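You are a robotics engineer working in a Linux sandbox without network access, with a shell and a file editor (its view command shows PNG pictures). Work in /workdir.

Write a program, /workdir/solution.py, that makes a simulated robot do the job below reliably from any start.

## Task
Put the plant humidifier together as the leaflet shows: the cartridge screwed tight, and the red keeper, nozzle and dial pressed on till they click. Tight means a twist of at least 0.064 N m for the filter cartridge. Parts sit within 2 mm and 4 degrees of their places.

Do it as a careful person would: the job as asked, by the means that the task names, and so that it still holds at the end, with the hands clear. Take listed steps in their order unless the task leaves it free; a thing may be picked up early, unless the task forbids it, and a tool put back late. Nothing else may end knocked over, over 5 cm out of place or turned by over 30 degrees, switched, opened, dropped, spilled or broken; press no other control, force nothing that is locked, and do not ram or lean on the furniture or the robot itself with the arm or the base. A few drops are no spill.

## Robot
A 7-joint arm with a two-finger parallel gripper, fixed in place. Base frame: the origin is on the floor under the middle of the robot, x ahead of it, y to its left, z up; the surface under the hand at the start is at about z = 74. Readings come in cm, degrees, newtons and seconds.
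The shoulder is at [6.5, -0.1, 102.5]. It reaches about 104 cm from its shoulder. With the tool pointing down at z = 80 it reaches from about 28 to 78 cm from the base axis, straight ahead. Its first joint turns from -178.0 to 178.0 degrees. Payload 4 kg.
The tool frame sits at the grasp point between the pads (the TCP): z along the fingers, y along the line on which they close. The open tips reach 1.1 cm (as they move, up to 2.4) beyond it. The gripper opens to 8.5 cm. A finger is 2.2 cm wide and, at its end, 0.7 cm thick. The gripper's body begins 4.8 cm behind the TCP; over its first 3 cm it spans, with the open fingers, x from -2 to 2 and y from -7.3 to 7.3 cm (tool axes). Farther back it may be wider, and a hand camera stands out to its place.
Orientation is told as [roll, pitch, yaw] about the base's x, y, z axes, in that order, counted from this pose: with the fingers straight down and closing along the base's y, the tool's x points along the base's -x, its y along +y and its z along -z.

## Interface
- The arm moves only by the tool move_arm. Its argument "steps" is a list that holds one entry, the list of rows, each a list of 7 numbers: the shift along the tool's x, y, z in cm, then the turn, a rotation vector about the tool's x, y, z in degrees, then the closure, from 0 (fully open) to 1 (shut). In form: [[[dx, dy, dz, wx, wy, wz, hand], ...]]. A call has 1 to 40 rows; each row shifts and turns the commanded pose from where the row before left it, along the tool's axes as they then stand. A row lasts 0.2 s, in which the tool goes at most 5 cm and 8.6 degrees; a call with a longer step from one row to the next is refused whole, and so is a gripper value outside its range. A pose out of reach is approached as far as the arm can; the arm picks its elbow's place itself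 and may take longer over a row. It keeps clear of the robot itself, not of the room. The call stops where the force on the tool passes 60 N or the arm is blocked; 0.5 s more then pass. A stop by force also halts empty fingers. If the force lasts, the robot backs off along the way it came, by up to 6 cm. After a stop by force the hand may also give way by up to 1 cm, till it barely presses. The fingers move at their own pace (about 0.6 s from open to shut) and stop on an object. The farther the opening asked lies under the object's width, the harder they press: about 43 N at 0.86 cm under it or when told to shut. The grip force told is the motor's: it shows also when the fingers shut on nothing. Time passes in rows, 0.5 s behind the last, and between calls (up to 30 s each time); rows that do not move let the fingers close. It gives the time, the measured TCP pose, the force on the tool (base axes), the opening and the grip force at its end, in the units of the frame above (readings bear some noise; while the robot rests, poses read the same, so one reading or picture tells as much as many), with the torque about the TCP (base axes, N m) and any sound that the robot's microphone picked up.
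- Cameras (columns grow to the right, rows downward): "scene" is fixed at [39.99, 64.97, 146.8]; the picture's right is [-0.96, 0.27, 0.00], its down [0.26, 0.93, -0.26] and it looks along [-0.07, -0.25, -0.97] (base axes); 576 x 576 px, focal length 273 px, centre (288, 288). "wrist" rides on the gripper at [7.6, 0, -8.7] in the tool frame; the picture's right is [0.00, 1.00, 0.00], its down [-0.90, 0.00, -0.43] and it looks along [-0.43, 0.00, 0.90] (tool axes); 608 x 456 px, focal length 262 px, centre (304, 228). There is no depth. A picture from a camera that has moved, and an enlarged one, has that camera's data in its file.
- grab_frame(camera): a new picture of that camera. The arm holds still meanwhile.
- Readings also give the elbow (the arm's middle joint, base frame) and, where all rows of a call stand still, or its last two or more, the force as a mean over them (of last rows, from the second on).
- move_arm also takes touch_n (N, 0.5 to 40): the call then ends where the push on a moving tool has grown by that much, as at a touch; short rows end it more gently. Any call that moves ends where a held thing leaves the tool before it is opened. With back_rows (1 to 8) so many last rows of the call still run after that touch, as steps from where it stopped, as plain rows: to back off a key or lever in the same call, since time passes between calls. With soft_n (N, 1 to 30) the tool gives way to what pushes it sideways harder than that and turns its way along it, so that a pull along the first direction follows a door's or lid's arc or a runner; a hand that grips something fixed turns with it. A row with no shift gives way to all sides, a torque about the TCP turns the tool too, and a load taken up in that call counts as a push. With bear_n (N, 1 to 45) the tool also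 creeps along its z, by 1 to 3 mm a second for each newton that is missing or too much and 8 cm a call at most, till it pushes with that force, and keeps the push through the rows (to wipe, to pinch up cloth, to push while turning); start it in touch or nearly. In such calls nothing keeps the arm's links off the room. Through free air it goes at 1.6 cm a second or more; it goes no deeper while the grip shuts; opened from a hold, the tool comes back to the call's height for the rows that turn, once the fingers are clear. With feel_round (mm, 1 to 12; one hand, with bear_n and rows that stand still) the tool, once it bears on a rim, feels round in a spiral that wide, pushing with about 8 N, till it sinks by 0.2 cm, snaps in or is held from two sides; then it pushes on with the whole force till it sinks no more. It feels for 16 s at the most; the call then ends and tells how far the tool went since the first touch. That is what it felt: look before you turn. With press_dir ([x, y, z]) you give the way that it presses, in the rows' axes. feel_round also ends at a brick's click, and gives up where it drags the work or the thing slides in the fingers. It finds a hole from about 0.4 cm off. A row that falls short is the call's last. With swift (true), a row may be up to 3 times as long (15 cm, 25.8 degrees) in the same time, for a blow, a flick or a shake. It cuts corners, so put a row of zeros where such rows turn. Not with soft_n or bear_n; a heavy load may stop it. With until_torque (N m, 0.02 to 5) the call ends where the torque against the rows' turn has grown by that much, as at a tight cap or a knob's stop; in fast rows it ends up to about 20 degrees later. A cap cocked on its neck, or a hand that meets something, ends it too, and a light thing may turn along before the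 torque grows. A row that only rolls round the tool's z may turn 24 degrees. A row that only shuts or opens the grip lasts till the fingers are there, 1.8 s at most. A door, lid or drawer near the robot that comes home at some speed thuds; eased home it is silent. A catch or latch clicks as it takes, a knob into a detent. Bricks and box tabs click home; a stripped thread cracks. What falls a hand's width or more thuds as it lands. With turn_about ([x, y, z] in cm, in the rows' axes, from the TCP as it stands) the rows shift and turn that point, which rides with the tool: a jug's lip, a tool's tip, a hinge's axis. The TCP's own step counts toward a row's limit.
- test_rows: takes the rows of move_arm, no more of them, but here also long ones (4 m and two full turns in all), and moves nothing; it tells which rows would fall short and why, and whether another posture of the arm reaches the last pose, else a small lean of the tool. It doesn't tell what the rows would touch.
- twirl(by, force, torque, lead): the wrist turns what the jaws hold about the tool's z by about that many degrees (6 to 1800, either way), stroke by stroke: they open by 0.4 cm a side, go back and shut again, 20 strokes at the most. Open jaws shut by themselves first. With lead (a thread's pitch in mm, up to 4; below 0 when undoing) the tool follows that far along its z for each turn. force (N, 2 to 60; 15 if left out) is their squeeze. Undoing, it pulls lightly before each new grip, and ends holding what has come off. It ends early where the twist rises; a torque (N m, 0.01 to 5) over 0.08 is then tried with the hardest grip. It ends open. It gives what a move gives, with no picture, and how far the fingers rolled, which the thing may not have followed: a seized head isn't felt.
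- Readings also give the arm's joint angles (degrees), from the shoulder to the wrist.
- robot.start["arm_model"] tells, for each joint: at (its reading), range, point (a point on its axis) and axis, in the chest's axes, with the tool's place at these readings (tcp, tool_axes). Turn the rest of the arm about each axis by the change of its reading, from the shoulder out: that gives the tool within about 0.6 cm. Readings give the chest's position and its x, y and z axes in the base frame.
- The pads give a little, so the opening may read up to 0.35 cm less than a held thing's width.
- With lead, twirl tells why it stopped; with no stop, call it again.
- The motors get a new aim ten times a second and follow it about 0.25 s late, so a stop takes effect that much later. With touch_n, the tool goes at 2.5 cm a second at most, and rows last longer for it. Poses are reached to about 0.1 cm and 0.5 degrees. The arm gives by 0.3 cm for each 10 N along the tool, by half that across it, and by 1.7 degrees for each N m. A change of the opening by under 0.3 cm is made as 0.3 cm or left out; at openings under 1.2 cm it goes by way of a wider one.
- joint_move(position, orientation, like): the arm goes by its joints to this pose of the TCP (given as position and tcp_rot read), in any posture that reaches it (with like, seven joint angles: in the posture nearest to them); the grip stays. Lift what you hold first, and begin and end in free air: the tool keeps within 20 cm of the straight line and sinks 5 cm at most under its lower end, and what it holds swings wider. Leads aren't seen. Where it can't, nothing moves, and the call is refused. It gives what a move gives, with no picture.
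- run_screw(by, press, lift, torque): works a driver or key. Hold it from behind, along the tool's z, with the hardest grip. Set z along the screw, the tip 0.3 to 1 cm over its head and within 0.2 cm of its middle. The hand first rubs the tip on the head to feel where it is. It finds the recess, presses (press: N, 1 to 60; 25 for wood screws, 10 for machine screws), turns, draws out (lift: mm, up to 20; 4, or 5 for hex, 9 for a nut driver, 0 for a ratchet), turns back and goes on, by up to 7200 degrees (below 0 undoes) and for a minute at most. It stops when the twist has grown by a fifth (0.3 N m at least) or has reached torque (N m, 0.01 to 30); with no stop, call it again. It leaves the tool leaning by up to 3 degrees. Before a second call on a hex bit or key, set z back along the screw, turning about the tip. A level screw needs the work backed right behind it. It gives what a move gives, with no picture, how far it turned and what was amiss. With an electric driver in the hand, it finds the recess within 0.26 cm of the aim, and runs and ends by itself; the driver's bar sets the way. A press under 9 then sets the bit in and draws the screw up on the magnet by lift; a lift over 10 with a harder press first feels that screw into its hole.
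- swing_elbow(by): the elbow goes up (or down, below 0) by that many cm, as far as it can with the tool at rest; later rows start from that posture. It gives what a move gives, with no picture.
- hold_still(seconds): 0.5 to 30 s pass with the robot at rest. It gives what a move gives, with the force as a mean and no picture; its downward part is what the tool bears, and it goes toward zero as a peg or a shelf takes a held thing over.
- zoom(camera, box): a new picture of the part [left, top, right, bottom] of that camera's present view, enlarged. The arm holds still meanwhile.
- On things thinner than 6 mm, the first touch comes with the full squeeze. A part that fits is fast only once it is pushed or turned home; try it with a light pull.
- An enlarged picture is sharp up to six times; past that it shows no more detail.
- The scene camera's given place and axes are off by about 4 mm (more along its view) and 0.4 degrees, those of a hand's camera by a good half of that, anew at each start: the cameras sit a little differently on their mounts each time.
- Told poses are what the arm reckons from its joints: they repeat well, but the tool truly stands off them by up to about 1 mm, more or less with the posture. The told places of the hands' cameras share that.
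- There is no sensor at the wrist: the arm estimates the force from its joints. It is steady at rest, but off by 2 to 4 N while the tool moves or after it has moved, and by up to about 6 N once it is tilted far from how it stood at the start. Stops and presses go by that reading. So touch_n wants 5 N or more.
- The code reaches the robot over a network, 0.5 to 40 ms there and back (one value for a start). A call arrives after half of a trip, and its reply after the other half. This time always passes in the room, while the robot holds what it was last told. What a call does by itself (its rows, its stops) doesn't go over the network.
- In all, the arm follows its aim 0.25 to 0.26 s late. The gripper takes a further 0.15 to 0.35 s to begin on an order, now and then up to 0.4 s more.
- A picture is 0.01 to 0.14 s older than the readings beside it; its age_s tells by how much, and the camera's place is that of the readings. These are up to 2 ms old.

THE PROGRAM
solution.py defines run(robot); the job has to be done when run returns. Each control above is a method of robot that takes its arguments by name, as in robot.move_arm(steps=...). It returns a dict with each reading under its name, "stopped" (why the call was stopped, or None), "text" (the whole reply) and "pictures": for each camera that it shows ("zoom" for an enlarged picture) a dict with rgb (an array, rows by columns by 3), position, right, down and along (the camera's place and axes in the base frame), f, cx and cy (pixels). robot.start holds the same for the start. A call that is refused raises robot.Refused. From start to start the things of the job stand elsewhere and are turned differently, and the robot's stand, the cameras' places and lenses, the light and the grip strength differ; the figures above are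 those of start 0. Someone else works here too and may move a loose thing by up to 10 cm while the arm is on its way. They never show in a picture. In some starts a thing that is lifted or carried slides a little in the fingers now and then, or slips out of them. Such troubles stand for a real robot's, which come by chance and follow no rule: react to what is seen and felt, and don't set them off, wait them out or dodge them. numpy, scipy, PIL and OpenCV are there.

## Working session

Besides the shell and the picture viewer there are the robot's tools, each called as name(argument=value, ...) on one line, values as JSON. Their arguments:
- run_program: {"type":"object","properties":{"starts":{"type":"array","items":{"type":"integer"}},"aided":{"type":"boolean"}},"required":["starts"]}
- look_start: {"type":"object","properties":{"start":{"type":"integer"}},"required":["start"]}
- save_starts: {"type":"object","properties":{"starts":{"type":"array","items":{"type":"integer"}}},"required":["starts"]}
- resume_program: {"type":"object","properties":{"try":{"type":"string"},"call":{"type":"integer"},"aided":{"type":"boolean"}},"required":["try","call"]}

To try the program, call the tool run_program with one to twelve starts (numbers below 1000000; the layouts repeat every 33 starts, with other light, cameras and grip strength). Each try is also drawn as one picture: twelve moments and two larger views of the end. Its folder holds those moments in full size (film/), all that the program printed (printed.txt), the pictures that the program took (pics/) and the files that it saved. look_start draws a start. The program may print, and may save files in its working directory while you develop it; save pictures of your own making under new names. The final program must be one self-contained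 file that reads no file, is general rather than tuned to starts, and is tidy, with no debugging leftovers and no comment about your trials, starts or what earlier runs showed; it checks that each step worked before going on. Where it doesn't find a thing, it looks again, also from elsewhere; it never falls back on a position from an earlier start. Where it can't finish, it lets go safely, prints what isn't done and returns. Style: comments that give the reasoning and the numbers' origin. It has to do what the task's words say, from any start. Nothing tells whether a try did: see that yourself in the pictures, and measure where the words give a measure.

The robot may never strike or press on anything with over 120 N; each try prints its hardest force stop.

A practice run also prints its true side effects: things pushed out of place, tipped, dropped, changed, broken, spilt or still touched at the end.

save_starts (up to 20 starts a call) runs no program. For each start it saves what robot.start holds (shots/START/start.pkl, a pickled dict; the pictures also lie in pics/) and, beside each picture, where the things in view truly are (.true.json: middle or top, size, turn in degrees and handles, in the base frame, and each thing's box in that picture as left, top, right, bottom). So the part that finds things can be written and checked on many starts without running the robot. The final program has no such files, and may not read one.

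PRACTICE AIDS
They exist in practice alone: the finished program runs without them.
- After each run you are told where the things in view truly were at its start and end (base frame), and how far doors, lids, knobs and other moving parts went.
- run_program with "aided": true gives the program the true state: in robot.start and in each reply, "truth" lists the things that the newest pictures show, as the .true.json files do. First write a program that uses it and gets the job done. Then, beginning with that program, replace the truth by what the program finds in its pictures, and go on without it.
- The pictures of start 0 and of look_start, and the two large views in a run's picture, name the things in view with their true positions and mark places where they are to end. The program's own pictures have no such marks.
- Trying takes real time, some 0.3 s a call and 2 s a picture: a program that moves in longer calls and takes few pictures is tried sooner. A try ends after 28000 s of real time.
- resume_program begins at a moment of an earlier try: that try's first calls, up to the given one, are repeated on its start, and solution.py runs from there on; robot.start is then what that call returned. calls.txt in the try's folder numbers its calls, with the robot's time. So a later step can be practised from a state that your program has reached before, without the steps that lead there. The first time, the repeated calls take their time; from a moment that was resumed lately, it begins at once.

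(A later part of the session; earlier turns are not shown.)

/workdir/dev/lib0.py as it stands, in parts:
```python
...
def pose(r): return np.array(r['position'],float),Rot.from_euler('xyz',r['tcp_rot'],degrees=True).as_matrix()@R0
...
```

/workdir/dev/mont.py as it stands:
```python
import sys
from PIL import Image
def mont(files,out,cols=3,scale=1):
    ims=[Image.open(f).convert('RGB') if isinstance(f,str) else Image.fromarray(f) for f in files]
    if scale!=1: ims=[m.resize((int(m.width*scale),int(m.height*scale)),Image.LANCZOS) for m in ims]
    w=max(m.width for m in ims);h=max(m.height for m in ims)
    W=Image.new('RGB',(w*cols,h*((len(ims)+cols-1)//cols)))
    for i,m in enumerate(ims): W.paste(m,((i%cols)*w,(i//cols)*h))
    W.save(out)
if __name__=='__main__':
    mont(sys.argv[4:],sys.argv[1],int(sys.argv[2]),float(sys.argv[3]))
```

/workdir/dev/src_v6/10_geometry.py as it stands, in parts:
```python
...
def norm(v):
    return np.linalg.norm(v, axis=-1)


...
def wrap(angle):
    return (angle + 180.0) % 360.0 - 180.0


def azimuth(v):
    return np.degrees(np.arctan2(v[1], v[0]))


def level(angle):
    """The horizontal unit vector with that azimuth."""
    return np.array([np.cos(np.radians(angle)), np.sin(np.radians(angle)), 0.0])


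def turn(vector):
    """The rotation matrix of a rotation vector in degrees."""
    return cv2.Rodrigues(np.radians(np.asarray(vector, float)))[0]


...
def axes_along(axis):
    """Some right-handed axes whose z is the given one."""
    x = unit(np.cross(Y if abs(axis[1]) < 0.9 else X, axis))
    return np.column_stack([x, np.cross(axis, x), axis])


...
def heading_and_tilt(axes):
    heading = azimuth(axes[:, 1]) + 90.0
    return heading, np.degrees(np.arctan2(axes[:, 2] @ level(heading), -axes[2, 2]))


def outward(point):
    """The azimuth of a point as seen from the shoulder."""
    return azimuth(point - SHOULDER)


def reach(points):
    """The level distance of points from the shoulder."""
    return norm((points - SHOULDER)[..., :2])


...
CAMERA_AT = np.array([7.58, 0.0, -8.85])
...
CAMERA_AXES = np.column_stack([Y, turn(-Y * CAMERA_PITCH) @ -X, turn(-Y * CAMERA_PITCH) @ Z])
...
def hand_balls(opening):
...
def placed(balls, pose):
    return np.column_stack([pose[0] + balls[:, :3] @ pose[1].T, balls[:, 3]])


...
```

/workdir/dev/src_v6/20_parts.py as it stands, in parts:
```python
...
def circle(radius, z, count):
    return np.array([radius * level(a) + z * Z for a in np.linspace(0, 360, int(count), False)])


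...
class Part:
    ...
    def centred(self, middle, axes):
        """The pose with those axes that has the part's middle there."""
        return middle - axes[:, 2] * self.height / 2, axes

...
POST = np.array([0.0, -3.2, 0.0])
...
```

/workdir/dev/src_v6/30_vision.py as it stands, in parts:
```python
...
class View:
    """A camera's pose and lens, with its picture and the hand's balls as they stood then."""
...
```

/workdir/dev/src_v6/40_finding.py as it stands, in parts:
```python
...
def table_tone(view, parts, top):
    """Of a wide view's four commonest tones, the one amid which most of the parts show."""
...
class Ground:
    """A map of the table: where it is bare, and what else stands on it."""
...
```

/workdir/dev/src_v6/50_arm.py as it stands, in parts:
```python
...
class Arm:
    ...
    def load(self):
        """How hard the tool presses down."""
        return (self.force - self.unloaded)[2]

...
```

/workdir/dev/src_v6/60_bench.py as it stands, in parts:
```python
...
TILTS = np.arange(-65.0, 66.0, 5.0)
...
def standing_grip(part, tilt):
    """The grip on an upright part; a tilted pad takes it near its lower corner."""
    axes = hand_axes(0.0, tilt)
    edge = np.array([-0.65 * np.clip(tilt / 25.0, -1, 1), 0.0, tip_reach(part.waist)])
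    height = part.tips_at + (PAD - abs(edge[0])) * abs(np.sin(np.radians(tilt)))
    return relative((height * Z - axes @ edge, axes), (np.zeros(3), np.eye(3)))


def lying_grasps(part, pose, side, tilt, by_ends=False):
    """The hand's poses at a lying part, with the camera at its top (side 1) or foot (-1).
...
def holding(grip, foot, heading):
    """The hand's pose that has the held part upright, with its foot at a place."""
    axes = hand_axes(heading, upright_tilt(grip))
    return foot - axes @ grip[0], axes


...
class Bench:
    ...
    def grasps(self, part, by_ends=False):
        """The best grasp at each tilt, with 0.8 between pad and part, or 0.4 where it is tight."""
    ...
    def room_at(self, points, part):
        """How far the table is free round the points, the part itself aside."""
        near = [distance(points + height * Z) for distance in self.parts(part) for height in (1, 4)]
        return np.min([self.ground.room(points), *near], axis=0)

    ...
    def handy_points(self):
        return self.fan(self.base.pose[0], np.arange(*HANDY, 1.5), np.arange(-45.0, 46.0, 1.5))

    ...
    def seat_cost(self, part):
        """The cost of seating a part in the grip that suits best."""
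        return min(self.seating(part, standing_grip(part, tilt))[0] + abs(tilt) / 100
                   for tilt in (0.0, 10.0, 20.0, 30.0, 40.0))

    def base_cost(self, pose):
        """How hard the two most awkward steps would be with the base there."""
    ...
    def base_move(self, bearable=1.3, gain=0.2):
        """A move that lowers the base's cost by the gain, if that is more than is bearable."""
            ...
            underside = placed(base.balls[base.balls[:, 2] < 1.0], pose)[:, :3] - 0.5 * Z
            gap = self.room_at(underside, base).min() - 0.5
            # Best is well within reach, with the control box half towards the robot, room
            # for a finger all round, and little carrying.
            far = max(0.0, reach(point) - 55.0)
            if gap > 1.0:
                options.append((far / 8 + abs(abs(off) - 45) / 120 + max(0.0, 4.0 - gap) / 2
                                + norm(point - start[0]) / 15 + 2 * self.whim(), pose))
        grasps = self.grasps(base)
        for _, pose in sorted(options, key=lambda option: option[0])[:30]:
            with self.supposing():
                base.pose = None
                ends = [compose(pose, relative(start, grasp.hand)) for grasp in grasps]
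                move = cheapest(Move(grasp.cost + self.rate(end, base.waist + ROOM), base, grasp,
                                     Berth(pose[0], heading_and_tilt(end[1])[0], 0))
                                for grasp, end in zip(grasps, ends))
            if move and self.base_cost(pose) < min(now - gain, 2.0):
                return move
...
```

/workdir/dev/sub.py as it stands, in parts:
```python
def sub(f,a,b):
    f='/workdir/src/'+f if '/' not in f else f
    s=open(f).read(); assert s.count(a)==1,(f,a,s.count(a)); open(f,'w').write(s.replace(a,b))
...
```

```bash
cd /workdir && cat src/10_geometry.py src/20_parts.py; cat dev/build.sh; sed -n 1,40p dev/t_low.py
```

```text
import re
from collections import Counter, namedtuple
from contextlib import contextmanager, suppress
from functools import cached_property, lru_cache
from heapq import heappop, heappush
from itertools import product

import cv2
import numpy as np
from scipy import ndimage
from scipy.spatial.transform import Rotation

# --------------------------------------------------------------------------
# Poses and the arm's reach. Lengths are in cm, angles in degrees. A pose is
# (point, matrix whose columns are the axes), in the base frame.
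# --------------------------------------------------------------------------

X, Y, Z = np.eye(3)
ROT_ZERO = np.diag([-1.0, 1.0, -1.0])    # the tool's axes where tcp_rot reads 0
SHOULDER = np.array([6.0, 0.0, 102.5])   # this and the lengths: from arm_model
UPPER_ARM, FOREARM, WRIST_TO_TCP = 42.1, 31.4, 31.0
STRETCH = 72.0                           # 1.5 short of straight, where the arm is singular


class Trouble(Exception):
    """Something did not work; the text says what."""


def norm(v):
    return np.linalg.norm(v, axis=-1)


def unit(v):
    return v / np.maximum(norm(v), 1e-9)[..., None]


def wrap(angle):
    return (angle + 180.0) % 360.0 - 180.0


def azimuth(v):
    return np.degrees(np.arctan2(v[1], v[0]))


def level(angle):
    """The horizontal unit vector with that azimuth."""
    return np.array([np.cos(np.radians(angle)), np.sin(np.radians(angle)), 0.0])


def turn(vector):
    """The rotation matrix of a rotation vector in degrees."""
    return cv2.Rodrigues(np.radians(np.asarray(vector, float)))[0]


def turn_between(start, end):
    """The rotation vector that takes start to end, in start's own axes."""
    return Rotation.from_matrix(start.T @ end).as_rotvec(degrees=True)


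def compose(outer, inner):
    return outer[0] + outer[1] @ inner[0], outer[1] @ inner[1]


def relative(outer, pose):
    """The pose in the frame of outer."""
    return (pose[0] - outer[0]) @ outer[1], outer[1].T @ pose[1]


def raised(pose, height):
    return pose[0] + height * Z, pose[1]


def angle_between(a, b):
    return np.degrees(np.arccos(np.clip(unit(a) @ unit(b), -1.0, 1.0)))


def axes_along(axis):
    """Some right-handed axes whose z is the given one."""
    x = unit(np.cross(Y if abs(axis[1]) < 0.9 else X, axis))
    return np.column_stack([x, np.cross(axis, x), axis])


def upright_or_flat(axes):
    """The axes, turned so that their z is exactly vertical or level."""
    z = axes[:, 2]
    rest = np.sign(z[2]) * Z if abs(z[2]) > 0.7 else unit(z * [1, 1, 0])
    return turn(unit(np.cross(z, rest)) * angle_between(z, rest)) @ axes


def hand_axes(heading, tilt):
    """Tool axes with a level closing line and the camera's side towards heading.

    With a positive tilt the fingers point that way too and the camera rises.
    """
    return turn(Z * heading) @ np.diag([1.0, -1.0, -1.0]) @ turn(Y * tilt)


def heading_and_tilt(axes):
    heading = azimuth(axes[:, 1]) + 90.0
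    return heading, np.degrees(np.arctan2(axes[:, 2] @ level(heading), -axes[2, 2]))


def outward(point):
    """The azimuth of a point as seen from the shoulder."""
    return azimuth(point - SHOULDER)


def reach(points):
    """The level distance of points from the shoulder."""
    return norm((points - SHOULDER)[..., :2])


def posture(point, axes, slack=0.0):
    """Joint angles for a pose with the elbow on top, or None if it is out of reach.

    The wrist is kept bent one way: through straight it would flip, and wind its joints up.
    Goals keep a margin to all limits, and the ways to them may use a share of it as slack.
    """
    to_wrist = point - WRIST_TO_TCP * axes[:, 2] - SHOULDER
    span = norm(to_wrist)
    # Nearer than 27 the elbow meets its 145 degree limit; over the base, joint 1 spins.
    if not 28.0 - slack < span < STRETCH + 0.5 * slack or norm(to_wrist[:2]) < 17.0 - 2 * slack:
        return None
    bend = 180.0 - np.degrees(np.arccos(
        (UPPER_ARM ** 2 + FOREARM ** 2 - span ** 2) / (2 * UPPER_ARM * FOREARM)))
    lean = angle_between(to_wrist, Z) - np.degrees(np.arccos(
        (UPPER_ARM ** 2 + span ** 2 - FOREARM ** 2) / (2 * UPPER_ARM * span)))
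    swing = azimuth(to_wrist)
    wrist = (turn(Z * swing) @ turn(Y * (lean + bend))).T @ axes
    roll, pitch = azimuth(wrist[:, 2]), angle_between(wrist[:, 2], Z)
    spin = wrap(azimuth(((turn(Z * roll) @ turn(Y * pitch)).T @ wrist)[:, 0]) + 180.0)
    # The limits are 175, 117 and 175.
    if max(abs(roll) - 125.0, 20.0 - pitch, pitch - 108.0, abs(spin) - 150.0) > 7.0 * slack:
        return None
    return np.array([swing, lean, 0.0, bend, -roll, pitch, -spin])


def pose_of(joints):
    """The pose that has that posture."""
    swing, lean, _, bend, roll, pitch, spin = joints
    upper = turn(Z * swing) @ turn(Y * lean)
    fore = upper @ turn(Y * bend)
    axes = fore @ turn(-Z * roll) @ turn(Y * pitch) @ turn(Z * (180.0 - spin))
    return SHOULDER + (UPPER_ARM * upper + FOREARM * fore + WRIST_TO_TCP * axes)[:, 2], axes


def strain(joints):
    """A cost from 0 to about 1 for postures near a limit or a singularity."""
    _, _, _, bend, roll, pitch, spin = np.abs(joints)
    return (max(0.0, abs(bend - 85.0) - 40.0) / 50.0 + max(0.0, abs(pitch - 65.0) - 30.0) / 50.0
            + max(0.0, roll - 45.0) / 150.0 + (spin / 200.0) ** 2)


def poses_along(start, end, step, step_angle):
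    """Poses on the straight way after start up to end, no more than the given steps apart."""
    shift, twist = end[0] - start[0], turn_between(start[1], end[1])
    count = max(1, int(np.ceil(max(norm(shift) / step, norm(twist) / step_angle))))
    return [(start[0] + share * shift, start[1] @ turn(share * twist))
            for share in np.linspace(0.0, 1.0, count + 1)[1:]]


def swing_along(start, end, step, step_angle):
    """The same with the hand turning as evenly turning joints would, within their limits.

    The joints would also take it round in a loop; it does that only where it cannot go straight.
    """
    joints = posture(*start, 1.0), posture(*end, 1.0)
    probe = [pose_of(between) for between in np.linspace(*joints, 5)]
    count = max(len(poses_along(a, b, step / 4, step_angle / 4)) for a, b in zip(probe, probe[1:]))
    loop = [pose_of(between) for between in np.linspace(*joints, count + 1)[1:]]
    line = list(zip(np.linspace(start[0], end[0], count + 1)[1:], (axes for _, axes in loop)))
    return line if all(posture(*pose, 1.0) is not None for pose in line) else loop


def within_reach(pose):
    """The pose, shifted towards or from the shoulder as far as the arm needs, or None."""
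    away = level(outward(pose[0]))
    for shift in sorted(np.arange(-30.0, 20.0, 0.5), key=abs):
        if posture(pose[0] + shift * away, pose[1], 1.0) is not None:
            return pose[0] + shift * away, pose[1]
    return None


# --------------------------------------------------------------------------
# The hand's shape, as balls (x, y, z, radius) in the tool frame. The figures
# are from the robot's description and from pictures of the hand.
# --------------------------------------------------------------------------

WIDEST = 8.5
CAMERA_AT = np.array([7.58, 0.0, -8.85])
CAMERA_PITCH = 25.5                      # so with this tilt the camera looks straight down
CAMERA_AXES = np.column_stack([Y, turn(-Y * CAMERA_PITCH) @ -X, turn(-Y * CAMERA_PITCH) @ Z])


def tip_reach(opening):
    """How far the tips stand beyond the TCP: they swing on links 5.7 long."""
    return 1.1 + 0.95 * (np.sqrt(5.68 ** 2 - (opening / 2 - 0.54) ** 2) - 4.3)


@lru_cache(maxsize=None)
def hand_balls(opening):
    inner, tip = opening / 2, tip_reach(opening)
    knuckle = (5.6 + 0.08 * opening, -6.5 - 0.29 * opening)
    bars = []    # (x, from (y, z), to (y, z), radius, number of balls)
    for x in (-0.77, -0.26, 0.26, 0.77):
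        bars.append((x, (inner + 0.33, tip - 0.33), (inner + 0.33, tip - 3.6), 0.35, 6))
    for x in (-1, 1):
        bars += [(0.4 * x, (inner + 0.9, tip - 1.1), (inner + 0.9, tip - 4.0), 0.45, 4),
                 (1.35 * x, (inner + 0.7, tip - 4.6), (1.3, -8.0), 0.65, 5),
                 (0.8 * x, (inner + 2.5, tip - 5.1), knuckle, 0.8, 6)]
    bars += [(0.0, (inner + 1.3, tip - 4.7), (inner + 2.0, tip - 5.0), 0.75, 2)]
    bars += [(0.0, (0.8, -6.4), (2.8, -8.3), 1.75, 3),         # palm
             (-4.4, (1.1, -9.0), (1.1, -11.4), 1.3, 3),        # box opposite the camera
             (6.3, (1.2, -15.6), (3.2, -15.6), 2.1, 2)]        # housing behind the camera
    half = np.array([[x, y, z, radius] for x, a, b, radius, count in bars
                     for y, z in np.linspace(a, b, count)])
    middle = [[8.1, 0, -9.9, 2.2], [5.0, 0, -12.0, 1.0], [0, 0, -13.0, 4.0]]    # camera, coupling
    middle += [[0, 0, z, 4.8] for z in (-17.0, -21.0, -26.0, -31.0)]            # wrist
    return np.vstack([half, half * [1, -1, 1, 1], middle])


def placed(balls, pose):
    return np.column_stack([pose[0] + balls[:, :3] @ pose[1].T, balls[:, 3]])


# --------------------------------------------------------------------------
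# Obstacles: each gives the distance from points to it, below 0 inside.
# --------------------------------------------------------------------------

def block(middle, half_sizes):
    def distance(points):
        excess = np.abs(points - middle) - half_sizes
        return norm(np.maximum(excess, 0.0)) + np.minimum(excess.max(axis=-1), 0.0)
    return distance


def distance_to(region):
    """The same for the cells of a grid, counted in cells."""
    return ndimage.distance_transform_edt(~region) - ndimage.distance_transform_edt(region)


def gaps(balls, obstacles):
    """How far each ball is from the obstacle nearest to it."""
    distances = [distance(balls[:, :3]) for distance in obstacles]
    return np.min(distances, axis=0, initial=np.inf) - balls[:, 3]


def clearance(balls, obstacles):
    return gaps(balls, obstacles).min()


# --------------------------------------------------------------------------
# The kit. Every part is turned about its own z, with z = 0 at its foot. The
# outlines (radius, height) were measured in pictures of the parts.
# --------------------------------------------------------------------------

def circle(radius, z, count):
    return np.array([radius * level(a) + z * Z for a in np.linspace(0, 360, int(count), False)])


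class Solid:
    """A solid of revolution; marks are further circles that show on its surface."""

    CELL = 0.02

    def __init__(self, outline, marks=(), at=(0.0, 0.0, 0.0)):
        self.outline, self.at = np.array(outline, float), np.array(at, float)
        self.circles = [c for c in (*outline, *marks) if c[0] > 0]
        self.radius, self.height = self.outline.max(axis=0)
        self.corner = np.array([-self.radius, self.outline[:, 1].min()]) - 1.0
        size = (np.array([self.radius, self.height]) + 1.0 - self.corner) / self.CELL
        filled = np.zeros(size[::-1].astype(int) + 1, np.uint8)
        for side in (1, -1):
            corners = np.rint((self.outline * [side, 1] - self.corner) / self.CELL)
            cv2.fillPoly(filled, [corners.astype(np.int32)], 1)
        self.field = self.CELL * distance_to(filled > 0)

    def distance(self, points):
        points = points - self.at
        cell = (np.stack([norm(points[..., :2]), points[..., 2]], -1) - self.corner) / self.CELL
        known = np.clip(cell, 0, np.array(self.field.shape[::-1]) - 1)
        index = np.rint(known).astype(int)
        return self.field[index[..., 1], index[..., 0]] + self.CELL * norm(cell - known)

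    def filling(self, count):
        """Points in the material, from its outer half."""
        spread = np.random.default_rng(0).uniform([-1, -1, 0], 1, (100 * count, 3))
        points = spread * [self.radius, self.radius, self.height]
        points = points[self.distance(self.at + points) < -0.12]
        radii = norm(points[:, :2])
        return self.at + points[radii > max(np.median(radii), radii.max() - 0.6)][:count]

    def edges(self, eye):
        """Points and tangents of the circles, and of the flanks as seen from the eye."""
        points = [p for r, z in self.circles for p in circle(r, z, 16 + 22 * np.sqrt(r) + 8 * r)]
        tangents = list(unit(np.cross(Z, points)))
        eye = eye - self.at
        for (r0, z0), (r1, z1) in zip(self.outline, self.outline[1:]):
            if z1 - z0 < 0.4:
                continue
            grazing = (r0 + (r1 - r0) / (z1 - z0) * (eye[2] - z0)) / max(norm(eye[:2]), 1e-6)
            if abs(grazing) >= 1:
                continue
            for side in (-1, 1):
                ray = level(azimuth(eye) + side * np.degrees(np.arccos(grazing)))
                ends = np.array([r0 * ray + z0 * Z, r1 * ray + z1 * Z])
                count = int(4 + 5 * (z1 - z0))
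                points += list(np.linspace(*ends, count + 2)[1:-1])
                tangents += [unit(ends[1] - ends[0])] * count
        return np.array(points) + self.at, np.array(tangents)


class Part:
    """A part's shape and what is known of it."""

    def __init__(self, name, colour, solids, waist, tips_at, boxes=()):
        self.name, self.colour, self.solids, self.boxes = name, colour, solids, boxes
        self.waist, self.tips_at = waist, tips_at    # gripped at this width, down to this height
        self.radius, self.height = solids[0].radius, solids[0].height
        self.long, self.large = self.height > 4 * self.radius, max(self.height, self.radius) > 5.0
        self.rolls = self.radius < 4.0    # the wider ones land flat if they fall
        self.core = solids[0].filling(80)
        self.halo = np.vstack([circle(self.radius + 0.7, share * self.height, 20)
                               for share in (0.0, 0.3, 0.7, 1.0)])
        self.balls = self.lining()
        self.pose = None         # None while it is lost or in the hand
        self.last_seen = None    # where to begin looking for it then
        self.tumbled = False     # it may lie any way up
        self.host, self.seated, self.done = None, False, False
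        self.rise = 0.0          # its foot's height over the table in the end

    def goes_on(self, host, place, depth, entered, fastening, drop=0.0):
        self.host, self.place, self.rise = host, place, host.rise + place[2]
        self.depth, self.entered, self.fastening, self.drop = depth, entered, fastening, drop

    def lining(self):
        """Balls that line the part's outside, in its own frame."""
        balls = []
        for solid in self.solids:
            size = min(0.5, solid.radius)
            low = solid.outline[:, 1].min()
            for z in np.linspace(low + size, solid.height - size, 2 + int(solid.height / 2.5)):
                ring = solid.at + circle(solid.radius - size, z, 4 + 4 * solid.radius)
                balls += [[*point, size] for point in ring]
        for middle, half_sizes in self.boxes:
            balls += [[*(middle + (half_sizes - 0.5) * signs), 0.5]
                      for signs in product((-1, 0, 1), repeat=3)]
        return np.array(balls)

    def obstacle(self, pose=None):
        foot, axes = pose or self.pose
        pieces = [solid.distance for solid in self.solids] + [block(*box) for box in self.boxes]
        return lambda points: np.min([piece((points - foot) @ axes) for piece in pieces], axis=0)

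    def edges(self, pose, eye):
        """Edge points and tangents in the part's own frame."""
        found = [solid.edges((eye - pose[0]) @ pose[1]) for solid in self.solids]
        return np.vstack([f[0] for f in found]), np.vstack([f[1] for f in found])

    def point(self, local):
        return self.pose[0] + self.pose[1] @ np.asarray(local, float)

    def centred(self, middle, axes):
        """The pose with those axes that has the part's middle there."""
        return middle - axes[:, 2] * self.height / 2, axes

    @property
    def seat(self):
        return self.host.point(self.place)

    @property
    def mouth(self):
        return self.seat + self.depth * Z

    @property
    def bottom(self):
        """The point of the surface under its middle."""
        return self.middle - Z * (self.radius if self.lying else self.height / 2)

    @property
    def middle(self):
        return self.point(Z * self.height / 2)

    @property
    def axis(self):
        return self.pose[1][:, 2]

    @property
    def lying(self):
        return abs(self.axis[2]) < 0.5


# Places in the base's frame, whose x points at the control box.
FLOOR, LEDGE, BOX_TOP = 3.4, 4.4, 2.7
POST = np.array([0.0, -3.2, 0.0])
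STUD = np.array([0.0, 3.2, 0.0])
SPINDLE = np.array([8.9, 0.0, 0.0])
CONTROL_BOX = np.array([[8.2, 0.0, BOX_TOP / 2], [2.6, 2.6, BOX_TOP / 2]])    # middle, half sizes
LID_PLATE = 1.1    # the height of the lid's flat top over its foot


def make_kit():
    """The parts by name, in the leaflet's order."""
    base = Part("base", "white", [
        Solid([(0, 0), (6, 0), (6, 5.17), (5.92, 5.29), (5.72, 5.29), (5.54, 5.07), (5.54, LEDGE),
               (5, LEDGE), (5, FLOOR), (1.1, FLOOR), (1.1, 4.19), (0.94, 4.37), (0, 4.37)],
              marks=[(0.7, 4.38)]),
        Solid([(0, FLOOR), (0.3, FLOOR), (0.3, 5.2), (0.24, 5.2), (0.24, 5.9), (0.13, 6), (0, 6)],
              at=POST),
        Solid([(0, FLOOR), (0.41, FLOOR), (0.41, 4.19), (0.31, 4.36), (0, 4.36)], at=STUD),
        Solid([(0, BOX_TOP), (0.3, BOX_TOP), (0.3, 3.6), (0.2, 3.7), (0, 3.7)],
              marks=[(1.5, BOX_TOP), (1.64, BOX_TOP)], at=SPINDLE)], 2.2, 3.65, [CONTROL_BOX])
    ring = Part("float ring", "yellow", [Solid(
        [(0.5, 0), (1.1, 0), (1.1, 1.4), (0.5, 1.4), (0.38, 1.28), (0.38, 0.12)])], 2.2, 0.4)
    keeper = Part("keeper", "red", [Solid(
        [(0.35, 0), (0.7, 0), (0.7, 1.3), (0.6, 1.4), (0, 1.4), (0, 0.9), (0.25, 0.9),
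         (0.25, 0.1)])], 1.4, 0.35)
    cartridge = Part("cartridge", "teal", [Solid(
        [(0.57, 0), (1.25, 0), (1.25, 1.35), (1.29, 1.35), (1.29, 3.08), (1.17, 3.2), (0, 3.2),
         (0, 1.1), (0.42, 1.1), (0.42, 0.15)])], 2.6, 2.15)
    tank = Part("tank", "blue", [Solid(
        [(1.45, 2.6), (5.1, 2.6), (5.1, 0), (5.5, 0), (5.5, 10), (5.22, 10), (5.09, 9.85),
         (5.09, 3), (1.77, 3), (1.77, 10), (1.57, 10), (1.45, 9.85)])], 3.55, 7.8)
    pipe = Part("pipe", "grey", [Solid(
        [(0.97, 0), (1.38, 0), (1.38, 14.1), (1.25, 14.1), (1.25, 14.88), (1.14, 15),
         (0.97, 15)])], 2.76, 11.8)
    lid = Part("lid", "white", [Solid(
        [(1.48, 0.7), (4.8, 0.7), (4.8, 0), (5.05, 0), (5.05, 0.7), (5.5, 0.7), (5.5, LID_PLATE),
         (2.1, LID_PLATE), (2.1, 2.8), (1.48, 2.8)])], 4.2, 1.4)
    nozzle = Part("nozzle", "black", [Solid(
        [(1.4, 0), (1.7, 0), (1.7, 2), (1.15, 2.7), (0, 2.7), (0, 1), (1.27, 1),
         (1.27, 0.12)])], 3.4, 0.4)
    dial = Part("dial", "orange", [Solid(
        [(0.42, 0), (1.3, 0), (1.26, 1.68), (1.14, 1.8), (0, 1.8), (0, 1.1), (0.31, 1.1),
         (0.31, 0.1)])], 2.6, 0.4)

    # What each part goes on, where its foot ends up in that part's frame, how far above
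    # that it first meets it, under what height it has surely gone in, and how it is
    # fastened. The fingers have no room between the base's boss and ledge, so the ring
    # slides down the last bit of its post by itself.
    ring.goes_on(base, POST + FLOOR * Z, 2.6, 1.3, "laid", drop=0.8)
    keeper.goes_on(base, POST + 5.2 * Z, 0.8, 0.5, "pressed")
    cartridge.goes_on(base, STUD + FLOOR * Z, 1.0, 0.65, "screwed")
    tank.goes_on(base, LEDGE * Z, 0.9, 0.3, "laid")
    pipe.goes_on(tank, (FLOOR - LEDGE) * Z, 11.0, 0.4, "laid")
    lid.goes_on(pipe, 10.3 * Z, 4.0, 0.3, "laid")
    nozzle.goes_on(pipe, 14.1 * Z, 0.9, 0.7, "pressed")
    dial.goes_on(base, SPINDLE + 2.85 * Z, 0.85, 0.55, "pressed")
    cartridge.tumbled = True    # the leaflet's other parts stand; this one comes on its side
    return {part.name: part
            for part in (base, ring, keeper, cartridge, tank, pipe, lid, nozzle, dial)}
#!/bin/bash
# build.sh [experiment.py]  -> dev build;  build.sh final -> clean build
cd /workdir
if [ "$1" = final ]; then cat src/*.py | grep -v '#DEV' > solution.py; else cat src/*.py dev/devtools.py ${1:+dev/$1} > solution.py; fi
python3 dev/lint.py $1
import sys; argv=sys.argv; sys.argv=argv[:1]
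exec(open('/workdir/dev/t_fuzz.py').read().split("if __name__")[0])
def inward(self, start, balls):
    way, inland, obstacles = [raised(start, 1.5)], self.ground.inland, self.things()
    while inland(way[-1][0]) < INLAND and way[-1][0][2] < start[0][2] + HOVER + 1.0:
        point, axes = way[-1]
        steps = [(point + 1.5 * level(angle), axes) for angle in range(0, 360, 30)]
        steps = [pose for pose in steps if inland(pose[0]) > inland(point) + 0.6 and posture(*pose) is not None and clearance(placed(balls, pose), obstacles) > 1.0]
        way.append(max(steps, key=lambda pose: inland(pose[0]), default=raised(way[-1], 1.5)))
    return way
ims=[]; tot=Counter()
for d in argv[1:]:
    b=first_bench(d); g=b.ground
    im=np.zeros((*g.to_edge.shape,3),np.uint8); im[g.to_edge>0]=(200,200,190); im[g.to_edge>INLAND]=(225,225,215); im[g.to_clutter<0]=(90,90,90)
    K=3; im=cv2.resize(im,None,fx=K,fy=K,interpolation=cv2.INTER_NEAREST); px=lambda p:tuple(int(v) for v in (p[:2]+120)/.5*K)
    for p in b.kit.values(): cv2.circle(im,px(p.middle),int(p.radius*2*K),(0,0,0),1)
    out=[]; t0=time.time()
    for part in b.steps:
        for i in range(7):
            move=b.base_move() or b.fetching(part) or b.next_move(part)
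            p=move.part; grip=relative(move.grasp.hand,p.pose); b.place(p,None); balls=np.vstack([hand_balls(p.waist),placed(p.balls,grip)])
            if move.berth: goal,drop=berthed(p,grip,move.berth); end=raised(goal,4 if p.long else 2)
            else:
                h=b.seating(p,grip)[1]; end=holding(grip,p.mouth+(3.2 if p.name=='dial' else 1.2)*Z,h)
                e2=end[0]-{'dial':0,'float ring':2,'keeper':2,'cartridge':4,'pipe':4,'nozzle':4}.get(p.name,0)*level(h),end[1]
                if posture(*e2) is not None and clearance(placed(balls,e2),[b.table,*b.things()])>.7: end=e2
            if p.rolls:
                way=inward(b,move.grasp.hand,balls); legs=b.route(way[-1],end,balls,2.,0); old=[move.grasp.hand,*way,*legs[0],*legs[1]]
                t=time.time(); new=b.low_route(move.grasp.hand,end,balls); t=time.time()-t; new=new and new[0]+new[1]; b.count=len(new or [])
                def stat(path):
                    path=[path[0]]+[q for a,c in zip(path,path[1:]) for q in poses_along(a,c,1.,90)]
                    pts=np.array([q[0] for q in path]); seg=norm(np.diff(pts,axis=0)); hs=np.array([placed(p.balls,compose(q,grip))[:,2].min()-.5-74 for q in path])
                    return pts,hs,seg.sum(),b.hazard(pts[1:])@seg
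                so=stat(old); sn=stat([move.grasp.hand]+new) if new else so
                for a,c,hh in zip(sn[0],sn[0][1:],sn[1][1:]): cv2.line(im,px(a),px(c),(0,160,0) if hh<8 else (255,140,0) if hh<14 else (255,0,0),2)
                out.append('%s h%.0f>%.0f z%.1f>%.1f %s%d %.0fs'%(p.name[:3],so[1].max(),sn[1].max(),so[3],sn[3],'n' if new else 'NONE',b.count,t))
                for k,v in dict(n=1,L0=so[2],L=sn[2],z0=so[3],z=sn[3],t=t,none=new is None).items(): tot[p.name,k]+=v
            if move.berth: foot,axes=compose(goal,grip); b.place(p,(foot-drop*Z,upright_or_flat(axes)))
            else: b.place(p,(p.seat,np.eye(3))); p.seated=p.done=True; break
    print(d[5:],' | '.join(out),flush=True)
```

```bash
cd /workdir && cat dev/t_fuzz.py; sed -n '/^class Ground/,$p' src/40_finding.py; tail -30 runs/042_start211/calls.txt | cut -c1-200; ls runs/042_start211/film
```

```text
exec(open('/workdir/dev/t_at.py').read())
def say(*a): pass
def first_bench(d):
    b=Bench(); T={}; views=[]
    for f in sorted(glob.glob(d+'/k*.pkl')):
        k=pickle.load(open(f,'rb'))
        if 'cal_' in f: break
        T.update(k['truth'])
        if 'survey' in f: views.append(load(f)); tone=k['tone']
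    for nm,p in b.kit.items(): p.pose=true_pose(p,T[TRUE[nm]])
    b.ground=Ground(views,tone,b.kit.values(),74.)
    return b
def displace(b,p,rng):
    for _ in range(50):
        d=rng.uniform(6,10)*level(rng.uniform(0,360)); pose=(p.pose[0]+d,p.pose[1])
        if p.name=='cartridge' and rng.random()<.5: pose=p.centred(p.middle+d,turn(Z*rng.uniform(0,360))@p.pose[1])
        pts=placed(p.balls,pose)[:,:3]*[1,1,0]+74*Z
        if b.room_at(pts,p).min()>1.5: b.place(p,pose); return d
def play(b,rng,victim):
    log=[]; hand=station(outward(b.base.pose[0]),52)
    for part in b.steps:
        for i in range(7):
            move=b.base_move() or b.fetching(part) or b.next_move(part)
            if move.part.name==victim and (move.berth is None or rng.random()<.5):
                d=displace(b,move.part,rng); victim=None; log.append('MOVED %s to r=%.0f'%(move.part.name,reach(move.part.middle))); continue
            p=move.part; grip=relative(move.grasp.hand,p.pose)
            b.route(hand,raised(move.grasp.hand,HOVER),hand_balls(move.grasp.opening),3.5,0)
            b.place(p,None); balls=np.vstack([hand_balls(p.waist),placed(p.balls,grip)])
            if move.berth:
                goal,drop=berthed(p,grip,move.berth); b.route(move.grasp.hand,raised(goal,2),balls,2.,0)
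                foot,axes=compose(goal,grip); b.place(p,(foot-drop*Z,upright_or_flat(axes))); log.append(p.name[:4]+'>')
            else:
                h=b.seating(p,grip)[1]; goal=holding(grip,p.mouth+1.2*Z,h); b.route(move.grasp.hand,goal,balls,2.,0)
                b.place(p,(p.seat,np.eye(3))); p.seated=p.done=True; goal=holding(grip,p.seat,h)
            b.route(raised(goal,HOVER),hand,hand_balls(p.waist+ROOM),3.5,0)
            if part.done: break
        else: raise Trouble('loop '+part.name)
    return log
if __name__=='__main__':
  for d in sys.argv[2:]:
    b=first_bench(d); poses={n:p.pose for n,p in b.kit.items()}
    for j,victim in enumerate(['cartridge','dial','nozzle','pipe','lid','tank','keeper','float ring','dial','cartridge']):
        rng=np.random.default_rng([int(sys.argv[1]),j,int(d.split('start')[1])])
        for n,p in b.kit.items(): p.pose=poses[n]; p.seated=p.done=False
        t=time.time()
        try: r=' '.join(play(b,rng,victim))
        except Trouble as e: r='FAIL %s | %s'%(e,{n:(round(reach(p.middle)),round(norm((p.middle-b.base.pose[0])[:2]))) for n,p in b.kit.items() if p.pose and not p.seated and b.base.pose})
        print(d[5:],j,victim,r,'%.0fs'%(time.time()-t),flush=True)
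class Ground:
    """A map of the table: where it is bare, and what else stands on it."""

    CELL, REACH = 0.5, 120.0

    def __init__(self, views, tone, parts, top):
        self.top = top
        steps = np.arange(-self.REACH, self.REACH, self.CELL)
        cells = np.stack([*np.meshgrid(steps, steps), np.full((len(steps),) * 2, top)], -1)
        bare, pale, dark = np.zeros((3, len(steps), len(steps)), bool)
        for view in views:
            free, (tone, drift) = view.past_hand.astype(np.uint8), retoned(view, tone)
            for part in parts:    # with 1.5 to spare for their shadows and the light they throw
                balls = placed(part.balls, part.pose)[:, :3]
                hull = cv2.convexHull(view.project(balls).astype(np.int32))
                cv2.fillConvexPoly(free, hull, 0)
                cv2.polylines(free, [hull], True, 0, int(4.0 * view.scale(part.middle)))
            pixels = view.project(cells)
            seen = sample(free.astype(np.float32), pixels) > 0.99
            table = sample(coloured(view, "table", tone + drift), pixels) > 0.5
            red, blue, light = np.moveaxis(sample(view.tones, pixels) - tone, -1, 0)
            other = seen & ~table & (red - blue < 0.1)    # floor and wood are warmer than the table
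            bare |= seen & table
            pale |= other & (light > -0.35)
            dark |= other
        patches, _ = ndimage.label(ndimage.binary_opening(bare, iterations=2))
        largest = patches == 1 + np.argmax(np.bincount(patches.ravel(), minlength=2)[1:])
        for part in parts:
            largest |= norm((cells - part.middle)[..., :2]) < part.radius + 0.5
        table = enclosed(largest)
        gangway = enclosed(table | (reach(cells) < 1.0)) & ~table    # between robot and table
        # Dark things beyond the table's edge are on the floor; pale ones may be a leaflet.
        taken = ndimage.binary_opening(~bare & (pale & ~gangway | dark & table), iterations=1)
        taken = ndimage.binary_fill_holes(taken)
        self.to_clutter = self.CELL * distance_to(taken)
        self.to_edge = self.CELL * distance_to(~table)

    def lookup(self, field, points):
        cell = np.clip(np.rint((points[..., :2] + self.REACH) / self.CELL), 0, len(field) - 1)
        return field[cell[..., 1].astype(int), cell[..., 0].astype(int)]

    def inland(self, points):
        """How far the points are from the table's edge; below 0 beyond it."""
        return self.lookup(self.to_edge, points)

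    def room(self, points):
        """How far the bare table reaches round the points."""
        return np.minimum(self.inland(points), self.lookup(self.to_clutter, points))

    def distance(self, points):
        """The clutter as an obstacle.

        Pictures give no heights, so each patch is taken for the worst there is: a 5 cm
        wall, and behind it a leaflet that leans back by 33 degrees and is 27 cm high.
        """
        aside, height = self.lookup(self.to_clutter, points), points[..., 2] - self.top
        lean = np.radians(33)
        return np.maximum.reduce([aside, (height - 5) * np.sin(lean) + aside * np.cos(lean),
                                  height - 27])
503 711.4 s hold_still
504 713.0 s joint_move
505 714.2 s hold_still
506 714.2 s grab_frame
507 714.4 s zoom
508 720.0 s move_arm
509 721.2 s hold_still
510 721.2 s grab_frame
511 728.0 s move_arm
512 729.2 s hold_still
513 729.2 s grab_frame
514 729.4 s zoom
515 730.0 s zoom
516 730.2 s zoom
517 730.6 s zoom
518 730.9 s zoom
519 731.4 s zoom
520 735.3 s move_arm
521 736.5 s hold_still
522 736.5 s grab_frame
523 736.7 s zoom
524 742.8 s move_arm
525 744.0 s hold_still
526 744.8 s swing_elbow
527 746.0 s hold_still
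528 747.8 s joint_move
529 749.0 s hold_still
530 749.0 s grab_frame
531 753.7 s move_arm
532 754.9 s hold_still
00_0s.png
01_31s.png
02_71s.png
03_98s.png
04_146s.png
05_182s.png
06_248s.png
07_306s.png
08_384s.png
09_480s.png
10_626s.png
11_755s.png
```

```bash
cd /workdir && cat dev/t_at.py; sed -n '/^class View/,/def project/p' src/30_vision.py; sed -n '/def view/,/def close_up/p' src/50_arm.py; cat runs/042_start211/pics/011_wrist.json; ls runs/042_start211/pics/*_wrist.png | wc -l
```

```text
exec(open('/workdir/dev/off.py').read())
def bench_at(d,upto,seated=()):
    b=Bench(); fs=sorted(glob.glob(d+'/k*.pkl')); T={}; views=[]; first=True
    for f in fs:
        k=pickle.load(open(f,'rb')); n=int(f.split('/')[-1][1:4])
        if n>upto: break
        if 'cal_' in f and first:
            first=False
            for nm,p in b.kit.items(): p.pose=true_pose(p,T[TRUE[nm]])
            b.ground=Ground(views,b.kit.values(),74.)
        T.update(k['truth'])
        if first and 'survey' in f: views.append((load(f),k['tone']))
    for nm,p in b.kit.items(): p.pose=true_pose(p,T[TRUE[nm]])
    for nm in seated: b.kit[nm].seated=b.kit[nm].done=True
    return b
def draw(b,marks=()):
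    g=b.ground; im=np.dstack([(g.to_clutter<0)*255,np.clip(g.to_border*25,0,255),g.to_border*0]).astype(np.uint8); im=cv2.resize(im,None,fx=3,fy=3,interpolation=0)
    P=lambda p: tuple(((p[:2]+120)*6).astype(int))
    for p in b.kit.values(): cv2.circle(im,P(p.middle),int(p.radius*6),(0,0,255),1)
    for m in marks: cv2.drawMarker(im,P(m),(255,255,255),0,8)
    return im[630:1410,600:1440][::-1]
class View:
    """A camera's pose and lens, with its picture and the hand's balls as they stood then."""

    def __init__(self, picture, camera, hand=None):
        self.rgb, self.f = picture.get("rgb"), picture["f"]
        self.centre = np.array([picture["cx"], picture["cy"]])
        self.size = 2 * self.centre if self.rgb is None else np.array(self.rgb.shape[1::-1])
        self.camera, self.eye, self.hand = camera, camera[0], hand
        self.smooth, self.edginess = lru_cache()(self.smooth), lru_cache()(self.edginess)

    def project(self, points):
    def view(self, picture, pose=None):
        pose = pose or self.pose
        return View(picture, compose(pose, self.mount), placed(hand_balls(self.width), pose))

    def snap(self):
        """The wrist camera's whole picture."""
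        reply = self.robot.grab_frame(camera="wrist")
        note_truth(reply)  #DEV
        return self.view(reply["pictures"]["wrist"])

    def close_up(self, points, margin):
{"position": [46.21, -12.13, 113.93], "right": [0.4683, -0.8836, 0.0032], "down": [-0.8807, -0.4672, -0.0782], "along": [0.0705, 0.0337, -0.997], "f": 261.7, "cx": 304.0, "cy": 228.0, "age_s": 0.027}66
```

```bash
cd /workdir && cat > dev/t_211.py <<'EOF'
import sys, json; argv=sys.argv; sys.argv=argv[:1]
exec(open('/workdir/dev/t_fuzz.py').read().split("if __name__")[0])
from PIL import Image
def pic_view(f):
    j=json.load(open(f[:-4]+'.json')); j['rgb']=np.array(Image.open(f).convert('RGB'))
    cam=(np.array(j['position']),np.column_stack([j['right'],j['down'],j['along']]))
    axes=cam[1]@CAMERA_AXES.T; hand=(cam[0]-axes@CAMERA_AT,axes)
    return View(j,cam,placed(hand_balls(3.0),hand))
def bench211(files):
    b=Bench(); K=b.kit
    def put(n,xy,ang=0): K[n].pose=(np.array([*xy,74.]),turn(Z*ang))
    post=np.array([61.2,48.1]); 
    # base x points to control box; post at -y
    for ang in np.arange(-180,180,1.):
        foot=np.array([*post,74.])-turn(Z*ang)@POST
        if norm((foot+turn(Z*ang)@np.array([2.4,0,0]))[:2]-[61.2,44.1])<.08: K['base'].pose=(foot,turn(Z*ang)); print('base',foot,ang)
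    for n,xy in {'tank':(37,52.2),'pipe':(79.6,33.8),'lid':(67.8,26.3),'cartridge':(32.8,34.1),'nozzle':(64.3,15),'dial':(44.4,41.4)}.items(): put(n,xy)
    K['cartridge'].pose=K['cartridge'].centred(np.array([32.8,34.1,75.3]),axes_along(level(-134.)))
    for n in ('float ring','keeper'): K[n].pose=(K[n].seat,np.eye(3)); K[n].seated=K[n].done=True
    views=[pic_view(f) for f in files]; tone=table_tone(views[0],K.values(),74.)
    b.ground=Ground(views,tone,K.values(),74.)
    return b
if __name__=='__main__':
    fs=[f for f in sorted(glob.glob('/workdir/runs/042_start211/pics/*_wrist.png')) if json.load(open(f[:-4]+'.json'))['position'][2]>112]
    print([f[-13:-10] for f in fs])
    b=bench211(fs[-3:]); K=b.kit
    print('reach base',reach(b.base.pose[0]),'seat',reach(K['cartridge'].seat))
    print('seat cost',b.seat_cost(K['cartridge']),'base cost',b.base_cost(b.base.pose))
    print('cart grasps',len(b.grasps(K['cartridge'])),'base grasps',[round(g.cost,2) for g in b.grasps(b.base)])
    print('base move',b.base_move()); print(b.base_move(0.,-.2))
    g=b.ground; im=np.zeros((*g.to_edge.shape,3),np.uint8); im[g.to_edge>0]=(200,200,190); im[g.to_clutter<0]=(90,90,90)
    S=4; im=cv2.resize(im,None,fx=S,fy=S,interpolation=0); px=lambda p:tuple(int(v) for v in (p[:2]+120)/.5*S)
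    for p in K.values(): cv2.circle(im,px(p.middle),int(p.radius*2*S),(0,0,0),1)
    pts=b.handy_points(); ok=b.room_at(pts,b.base)>7.5
    for q,o in zip(pts,ok): cv2.circle(im,px(q),2,(0,160,0) if o else (255,0,0),-1)
    Image.fromarray(im[900:1700,900:1800][::-1]).save('/tmp/m211.png')
EOF
python3 dev/t_211.py
```

```text
['011', '025', '032', '051', '092', '148', '162', '208', '224', '234', '238', '242', '251', '255', '263', '272', '277', '286', '296', '304', '308', '317', '325', '329', '338', '342', '348', '357', '361', '367', '381', '386', '390', '399', '404', '408', '422', '426', '431', '441', '444', '448', '463', '466', '473', '485', '488', '494', '508', '515', '519', '529', '532', '536', '551', '555', '558', '568', '576']
base [63.08 45.51 74.  ] -144.0
base [63.13 45.54 74.  ] -143.0
base [63.17 45.58 74.  ] -142.0
reach base 73.11504397600233 seat 73.1536008083369
seat cost inf base cost inf
cart grasps 9 base grasps []
base move None
None
```

```bash
cd /workdir && cp -r src dev/src_v6_chk 2>/dev/null; rm -rf dev/src_v6_chk; cat dev/sub.py; cat dev/off.py | head -30; grep -n "by_ends" src/*.py; grep -h "^.*move base\|set down base\|took base" runs/04[01]_start*/log.txt | head -40
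```

```text
def sub(f,a,b):
    f='/workdir/src/'+f if '/' not in f else f
    s=open(f).read(); assert s.count(a)==1,(f,a,s.count(a)); open(f,'w').write(s.replace(a,b))
def cut(f,a,b,new):
    f='/workdir/src/'+f if '/' not in f else f
    s=open(f).read(); assert s.count(a)==1,(f,a,s.count(a)); i=s.index(a); j=s.index(b,i+1) if b else len(s); open(f,'w').write(s[:i]+new+s[j:])
# offline helper: loads the source files into a namespace
import glob, pickle, sys, os, time
src=''.join(open(f).read() for f in sorted(glob.glob('/workdir/src/*.py')))+open('/workdir/dev/devtools.py').read()
exec(compile(src,'src','exec'))
sys.path.insert(0,'/workdir/dev')
from mont import mont
def load(f):
    d=pickle.load(open(f,'rb'))['view']; v=View(dict(f=d['f'],cx=d['centre'][0],cy=d['centre'][1],rgb=d.get('rgb')),d['camera'],d['hand'])
    if 'jpg' in d: v.rgb=cv2.imdecode(d['jpg'],1); v.size=np.array(v.rgb.shape[1::-1])
    if isinstance(v.hand,tuple): v.hand=placed(hand_balls(d['opening']),v.hand)
    return v
def overlay(view,part,pose,obstacles=(),k=1.0,img=None,col=(255,0,255)):
    im=cv2.resize(view.rgb,None,fx=k,fy=k,interpolation=cv2.INTER_CUBIC) if img is None else img
    o=Outline(view,part,pose,obstacles)
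    for p in o.pixels(pose):
        cv2.circle(im,(int(round((p[0]*k-.5)*16)),int(round((p[1]*k-.5)*16))),14,col,-1,cv2.LINE_AA,4)
    return im
GR=float(os.environ.get('GR',2.5))
src/60_bench.py:34:def lying_grasps(part, pose, side, tilt, by_ends=False):
src/60_bench.py:40:    heading = azimuth(side * axis) + 90.0 * by_ends
src/60_bench.py:45:    along = 0.35 + 2 * PAD * np.cos(np.radians(tilt)) if side * tilt < -20 and not by_ends else 0.0
src/60_bench.py:47:    foot = foot - by_ends * slant * min(0.9, part.radius - 0.4) * level(heading)
src/60_bench.py:188:    def grasps(self, part, by_ends=False):
src/60_bench.py:190:        bottom, width = part.bottom, part.height if by_ends else part.waist
src/60_bench.py:193:                      for hand in lying_grasps(part, part.pose, side, tilt, by_ends)]
src/60_bench.py:299:            move = self.berthing(part, self.grasps(part, by_ends=True), lying, avoid)
  52 move base 0.64 tilt 0.00 [36.35 44.67 73.99]
  69   took base 2.16 50.50 miss [-0.05 -0.01 -0.  ]
  78   set down base [0.02 0.   0.07] drop 0.00 load 0.00
  64 move base 0.26 tilt 0.00 [41.1  42.99 73.98]
  77   took base 2.17 47.60 miss [-0.02 -0.04  0.07]
  84   set down base [ 0.06 -0.01  0.04] drop 0.00 load 2.20
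  58 move base 0.27 tilt 0.00 [40.41 41.62 74.05]
  75   took base 2.16 38.00 miss [ 0.   -0.01 -0.06]
  82   set down base [ 0.04 -0.05  0.06] drop 0.00 load 0.10
  61 move base 0.46 tilt 0.00 [47.31 45.56 73.98]
  78   took base 2.17 41.10 miss [-0.02  0.03 -0.05]
  85   set down base [0.02 0.03 0.04] drop 0.00 load 1.20
  53 move base 0.22 tilt 0.00 [38.52 44.97 73.99]
  68   took base 2.16 35.80 miss [-0.05 -0.    0.02]
  77   set down base [0.02 0.04 0.05] drop 0.00 load -0.40
  86 move base 0.26 tilt 0.00 [45.98 38.49 74.  ]
 101   took base 2.16 38.70 miss [ 0.04  0.   -0.04]
 110   set down base [0.01 0.06 0.05] drop 0.00 load 1.40
  77 move base 0.35 tilt 0.00 [47.1  30.2  74.05]
  92   took base 2.16 37.10 miss [ 0.04 -0.05 -0.  ]
  99   set down base [ 0.05 -0.04  0.04] drop 0.00 load 1.40
  61 move base 0.32 tilt 0.00 [51.79 36.4  73.96]
  78   took base 2.15 31.10 miss [-0.01  0.05 -0.07]
  93 move base 0.31 tilt 0.00 [52.06 36.07 73.96]
 106   took base 2.15 30.40 miss [ 0.   -0.02  0.  ]
 121 move base 0.21 tilt 0.00 [52.08 36.04 73.96]
 138   took base 2.15 30.60 miss [-0.02  0.01  0.01]
 147   set down base [ 0.04 -0.01  0.03] drop 0.00 load 0.00
```

View /tmp/m211.png

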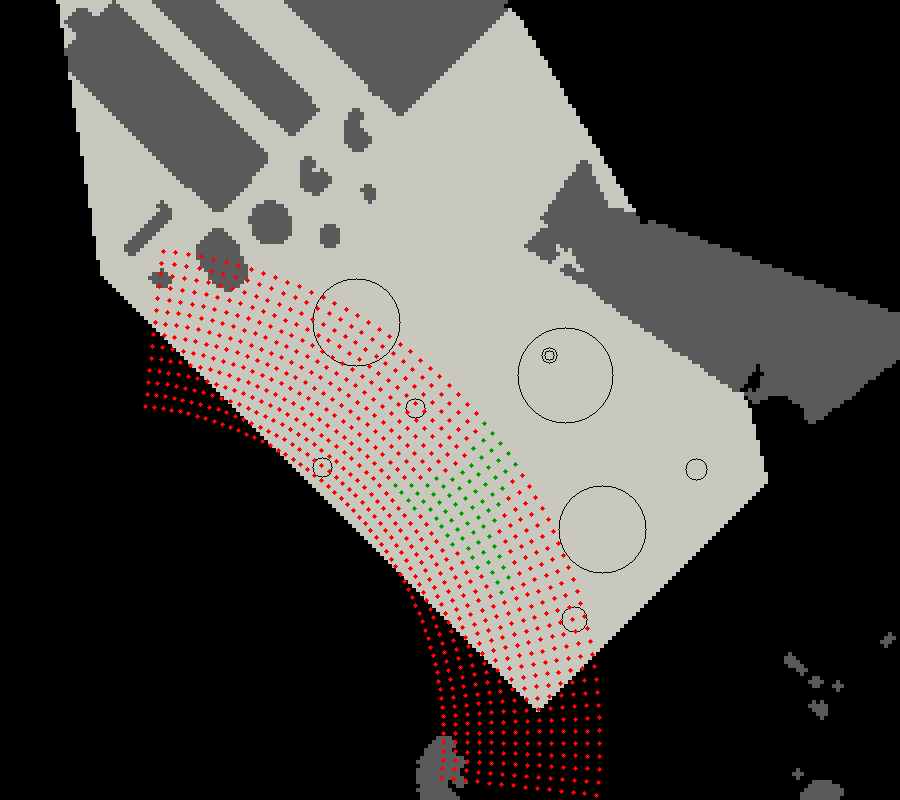

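```bash
cd /workdir && python3 - <<'EOF'
exec(open('dev/sub.py').read())
sub('60_bench.py','''    def grasps(self, part, by_ends=False):
        """The best grasp at each tilt, with 0.8 between pad and part, or 0.4 where it is tight."""
        bottom, width = part.bottom, part.height if by_ends else part.waist
        if part.lying:
            groups = [[hand] for side, tilt in product((1, -1), TILTS)
                      for hand in lying_grasps(part, part.pose, side, tilt, by_ends)]
        elif part is self.base:    # by its boss, closing between the post and the stud
            groups = [[holding(standing_grip(part, t), bottom, azimuth(side * part.pose[1][:, 1]))]
                      for side in (1, -1) for t in (0.0, 10.0, 20.0)]
''','''    def grasps(self, part, makeshift=False):
        """The best grasp at each tilt, with 0.8 between pad and part, or 0.4 where it is tight.

        A makeshift takes a lying part by its ends, and the base askew, so that a tilt adds reach.
        """
        bottom, width = part.bottom, part.height if makeshift and part.lying else part.waist
        if part.lying:
            groups = [[hand] for side, tilt in product((1, -1), TILTS)
                      for hand in lying_grasps(part, part.pose, side, tilt, makeshift)]
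        elif part is self.base:    # by its boss, closing between the post and the stud
            ways = product((90.0, -90.0), np.arange(-50.0, 51.0, 20.0) if makeshift else (0.0,),
                           (0.0, 10.0, 20.0, 30.0, 40.0)[:5 if makeshift else 3])
            groups = [[holding(standing_grip(part, t), bottom, azimuth(part.pose[1][:, 0]) + way + by)]
                      for way, by, t in ways]
''')
sub('60_bench.py','self.grasps(part, by_ends=True)','self.grasps(part, makeshift=True)')
sub('60_bench.py','''        grasps = self.grasps(base)
''','''        grasps = self.grasps(base) or self.grasps(base, makeshift=True)
''')
EOF
cat >> dev/t_211.py <<'EOF'
    for g in b.grasps(b.base,True): print(round(g.cost,2),g.opening,np.round(heading_and_tilt(g.hand[1])),wrap(heading_and_tilt(g.hand[1])[0]-outward(g.hand[0])).round())
EOF
python3 dev/t_211.py
```

```text
['011', '025', '032', '051', '092', '148', '162', '208', '224', '234', '238', '242', '251', '255', '263', '272', '277', '286', '296', '304', '308', '317', '325', '329', '338', '342', '348', '357', '361', '367', '381', '386', '390', '399', '404', '408', '422', '426', '431', '441', '444', '448', '463', '466', '473', '485', '488', '494', '508', '515', '519', '529', '532', '536', '551', '555', '558', '568', '576']
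base [63.08 45.51 74.  ] -144.0
base [63.13 45.54 74.  ] -143.0
base [63.17 45.58 74.  ] -142.0
reach base 73.11504397600233 seat 73.1536008083369
seat cost inf base cost inf
cart grasps 9 base grasps []
base move Move(cost=np.float64(0.9313483296031628), part=<__main__.Part object at 0x7f8deb38d940>, grasp=Grasp(cost=np.float64(0.8891281538068317), hand=(array([63.19, 45.42, 80.19]), array([[-0.14,  0.99, -0.02],
       [ 0.98,  0.14,  0.17],
       [ 0.17,  0.  , -0.98]])), opening=3.8000000000000003), berth=Berth(spot=array([51.15, 32.28, 74.  ]), heading=np.float64(50.56329157242966), quarters=0))
Move(cost=np.float64(0.9313483296031628), part=<__main__.Part object at 0x7f8deb38d940>, grasp=Grasp(cost=np.float64(0.8891281538068317), hand=(array([63.19, 45.42, 80.19]), array([[-0.14,  0.99, -0.02],
       [ 0.98,  0.14,  0.17],
       [ 0.17,  0.  , -0.98]])), opening=3.8000000000000003), berth=Berth(spot=array([51.15, 32.28, 74.  ]), heading=np.float64(50.56329157242966), quarters=0))
0.83 3.8000000000000003 [-22.  10.] -61.0
0.74 3.8000000000000003 [-22.  20.] -61.0
0.94 3.8000000000000003 [-22.  30.] -61.0
0.89 3.8000000000000003 [98. 10.] 60.0
0.8 3.8000000000000003 [98. 20.] 60.0
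0.84 3.8000000000000003 [98. 30.] 60.0
0.93 3.8000000000000003 [98. 40.] 60.0
```

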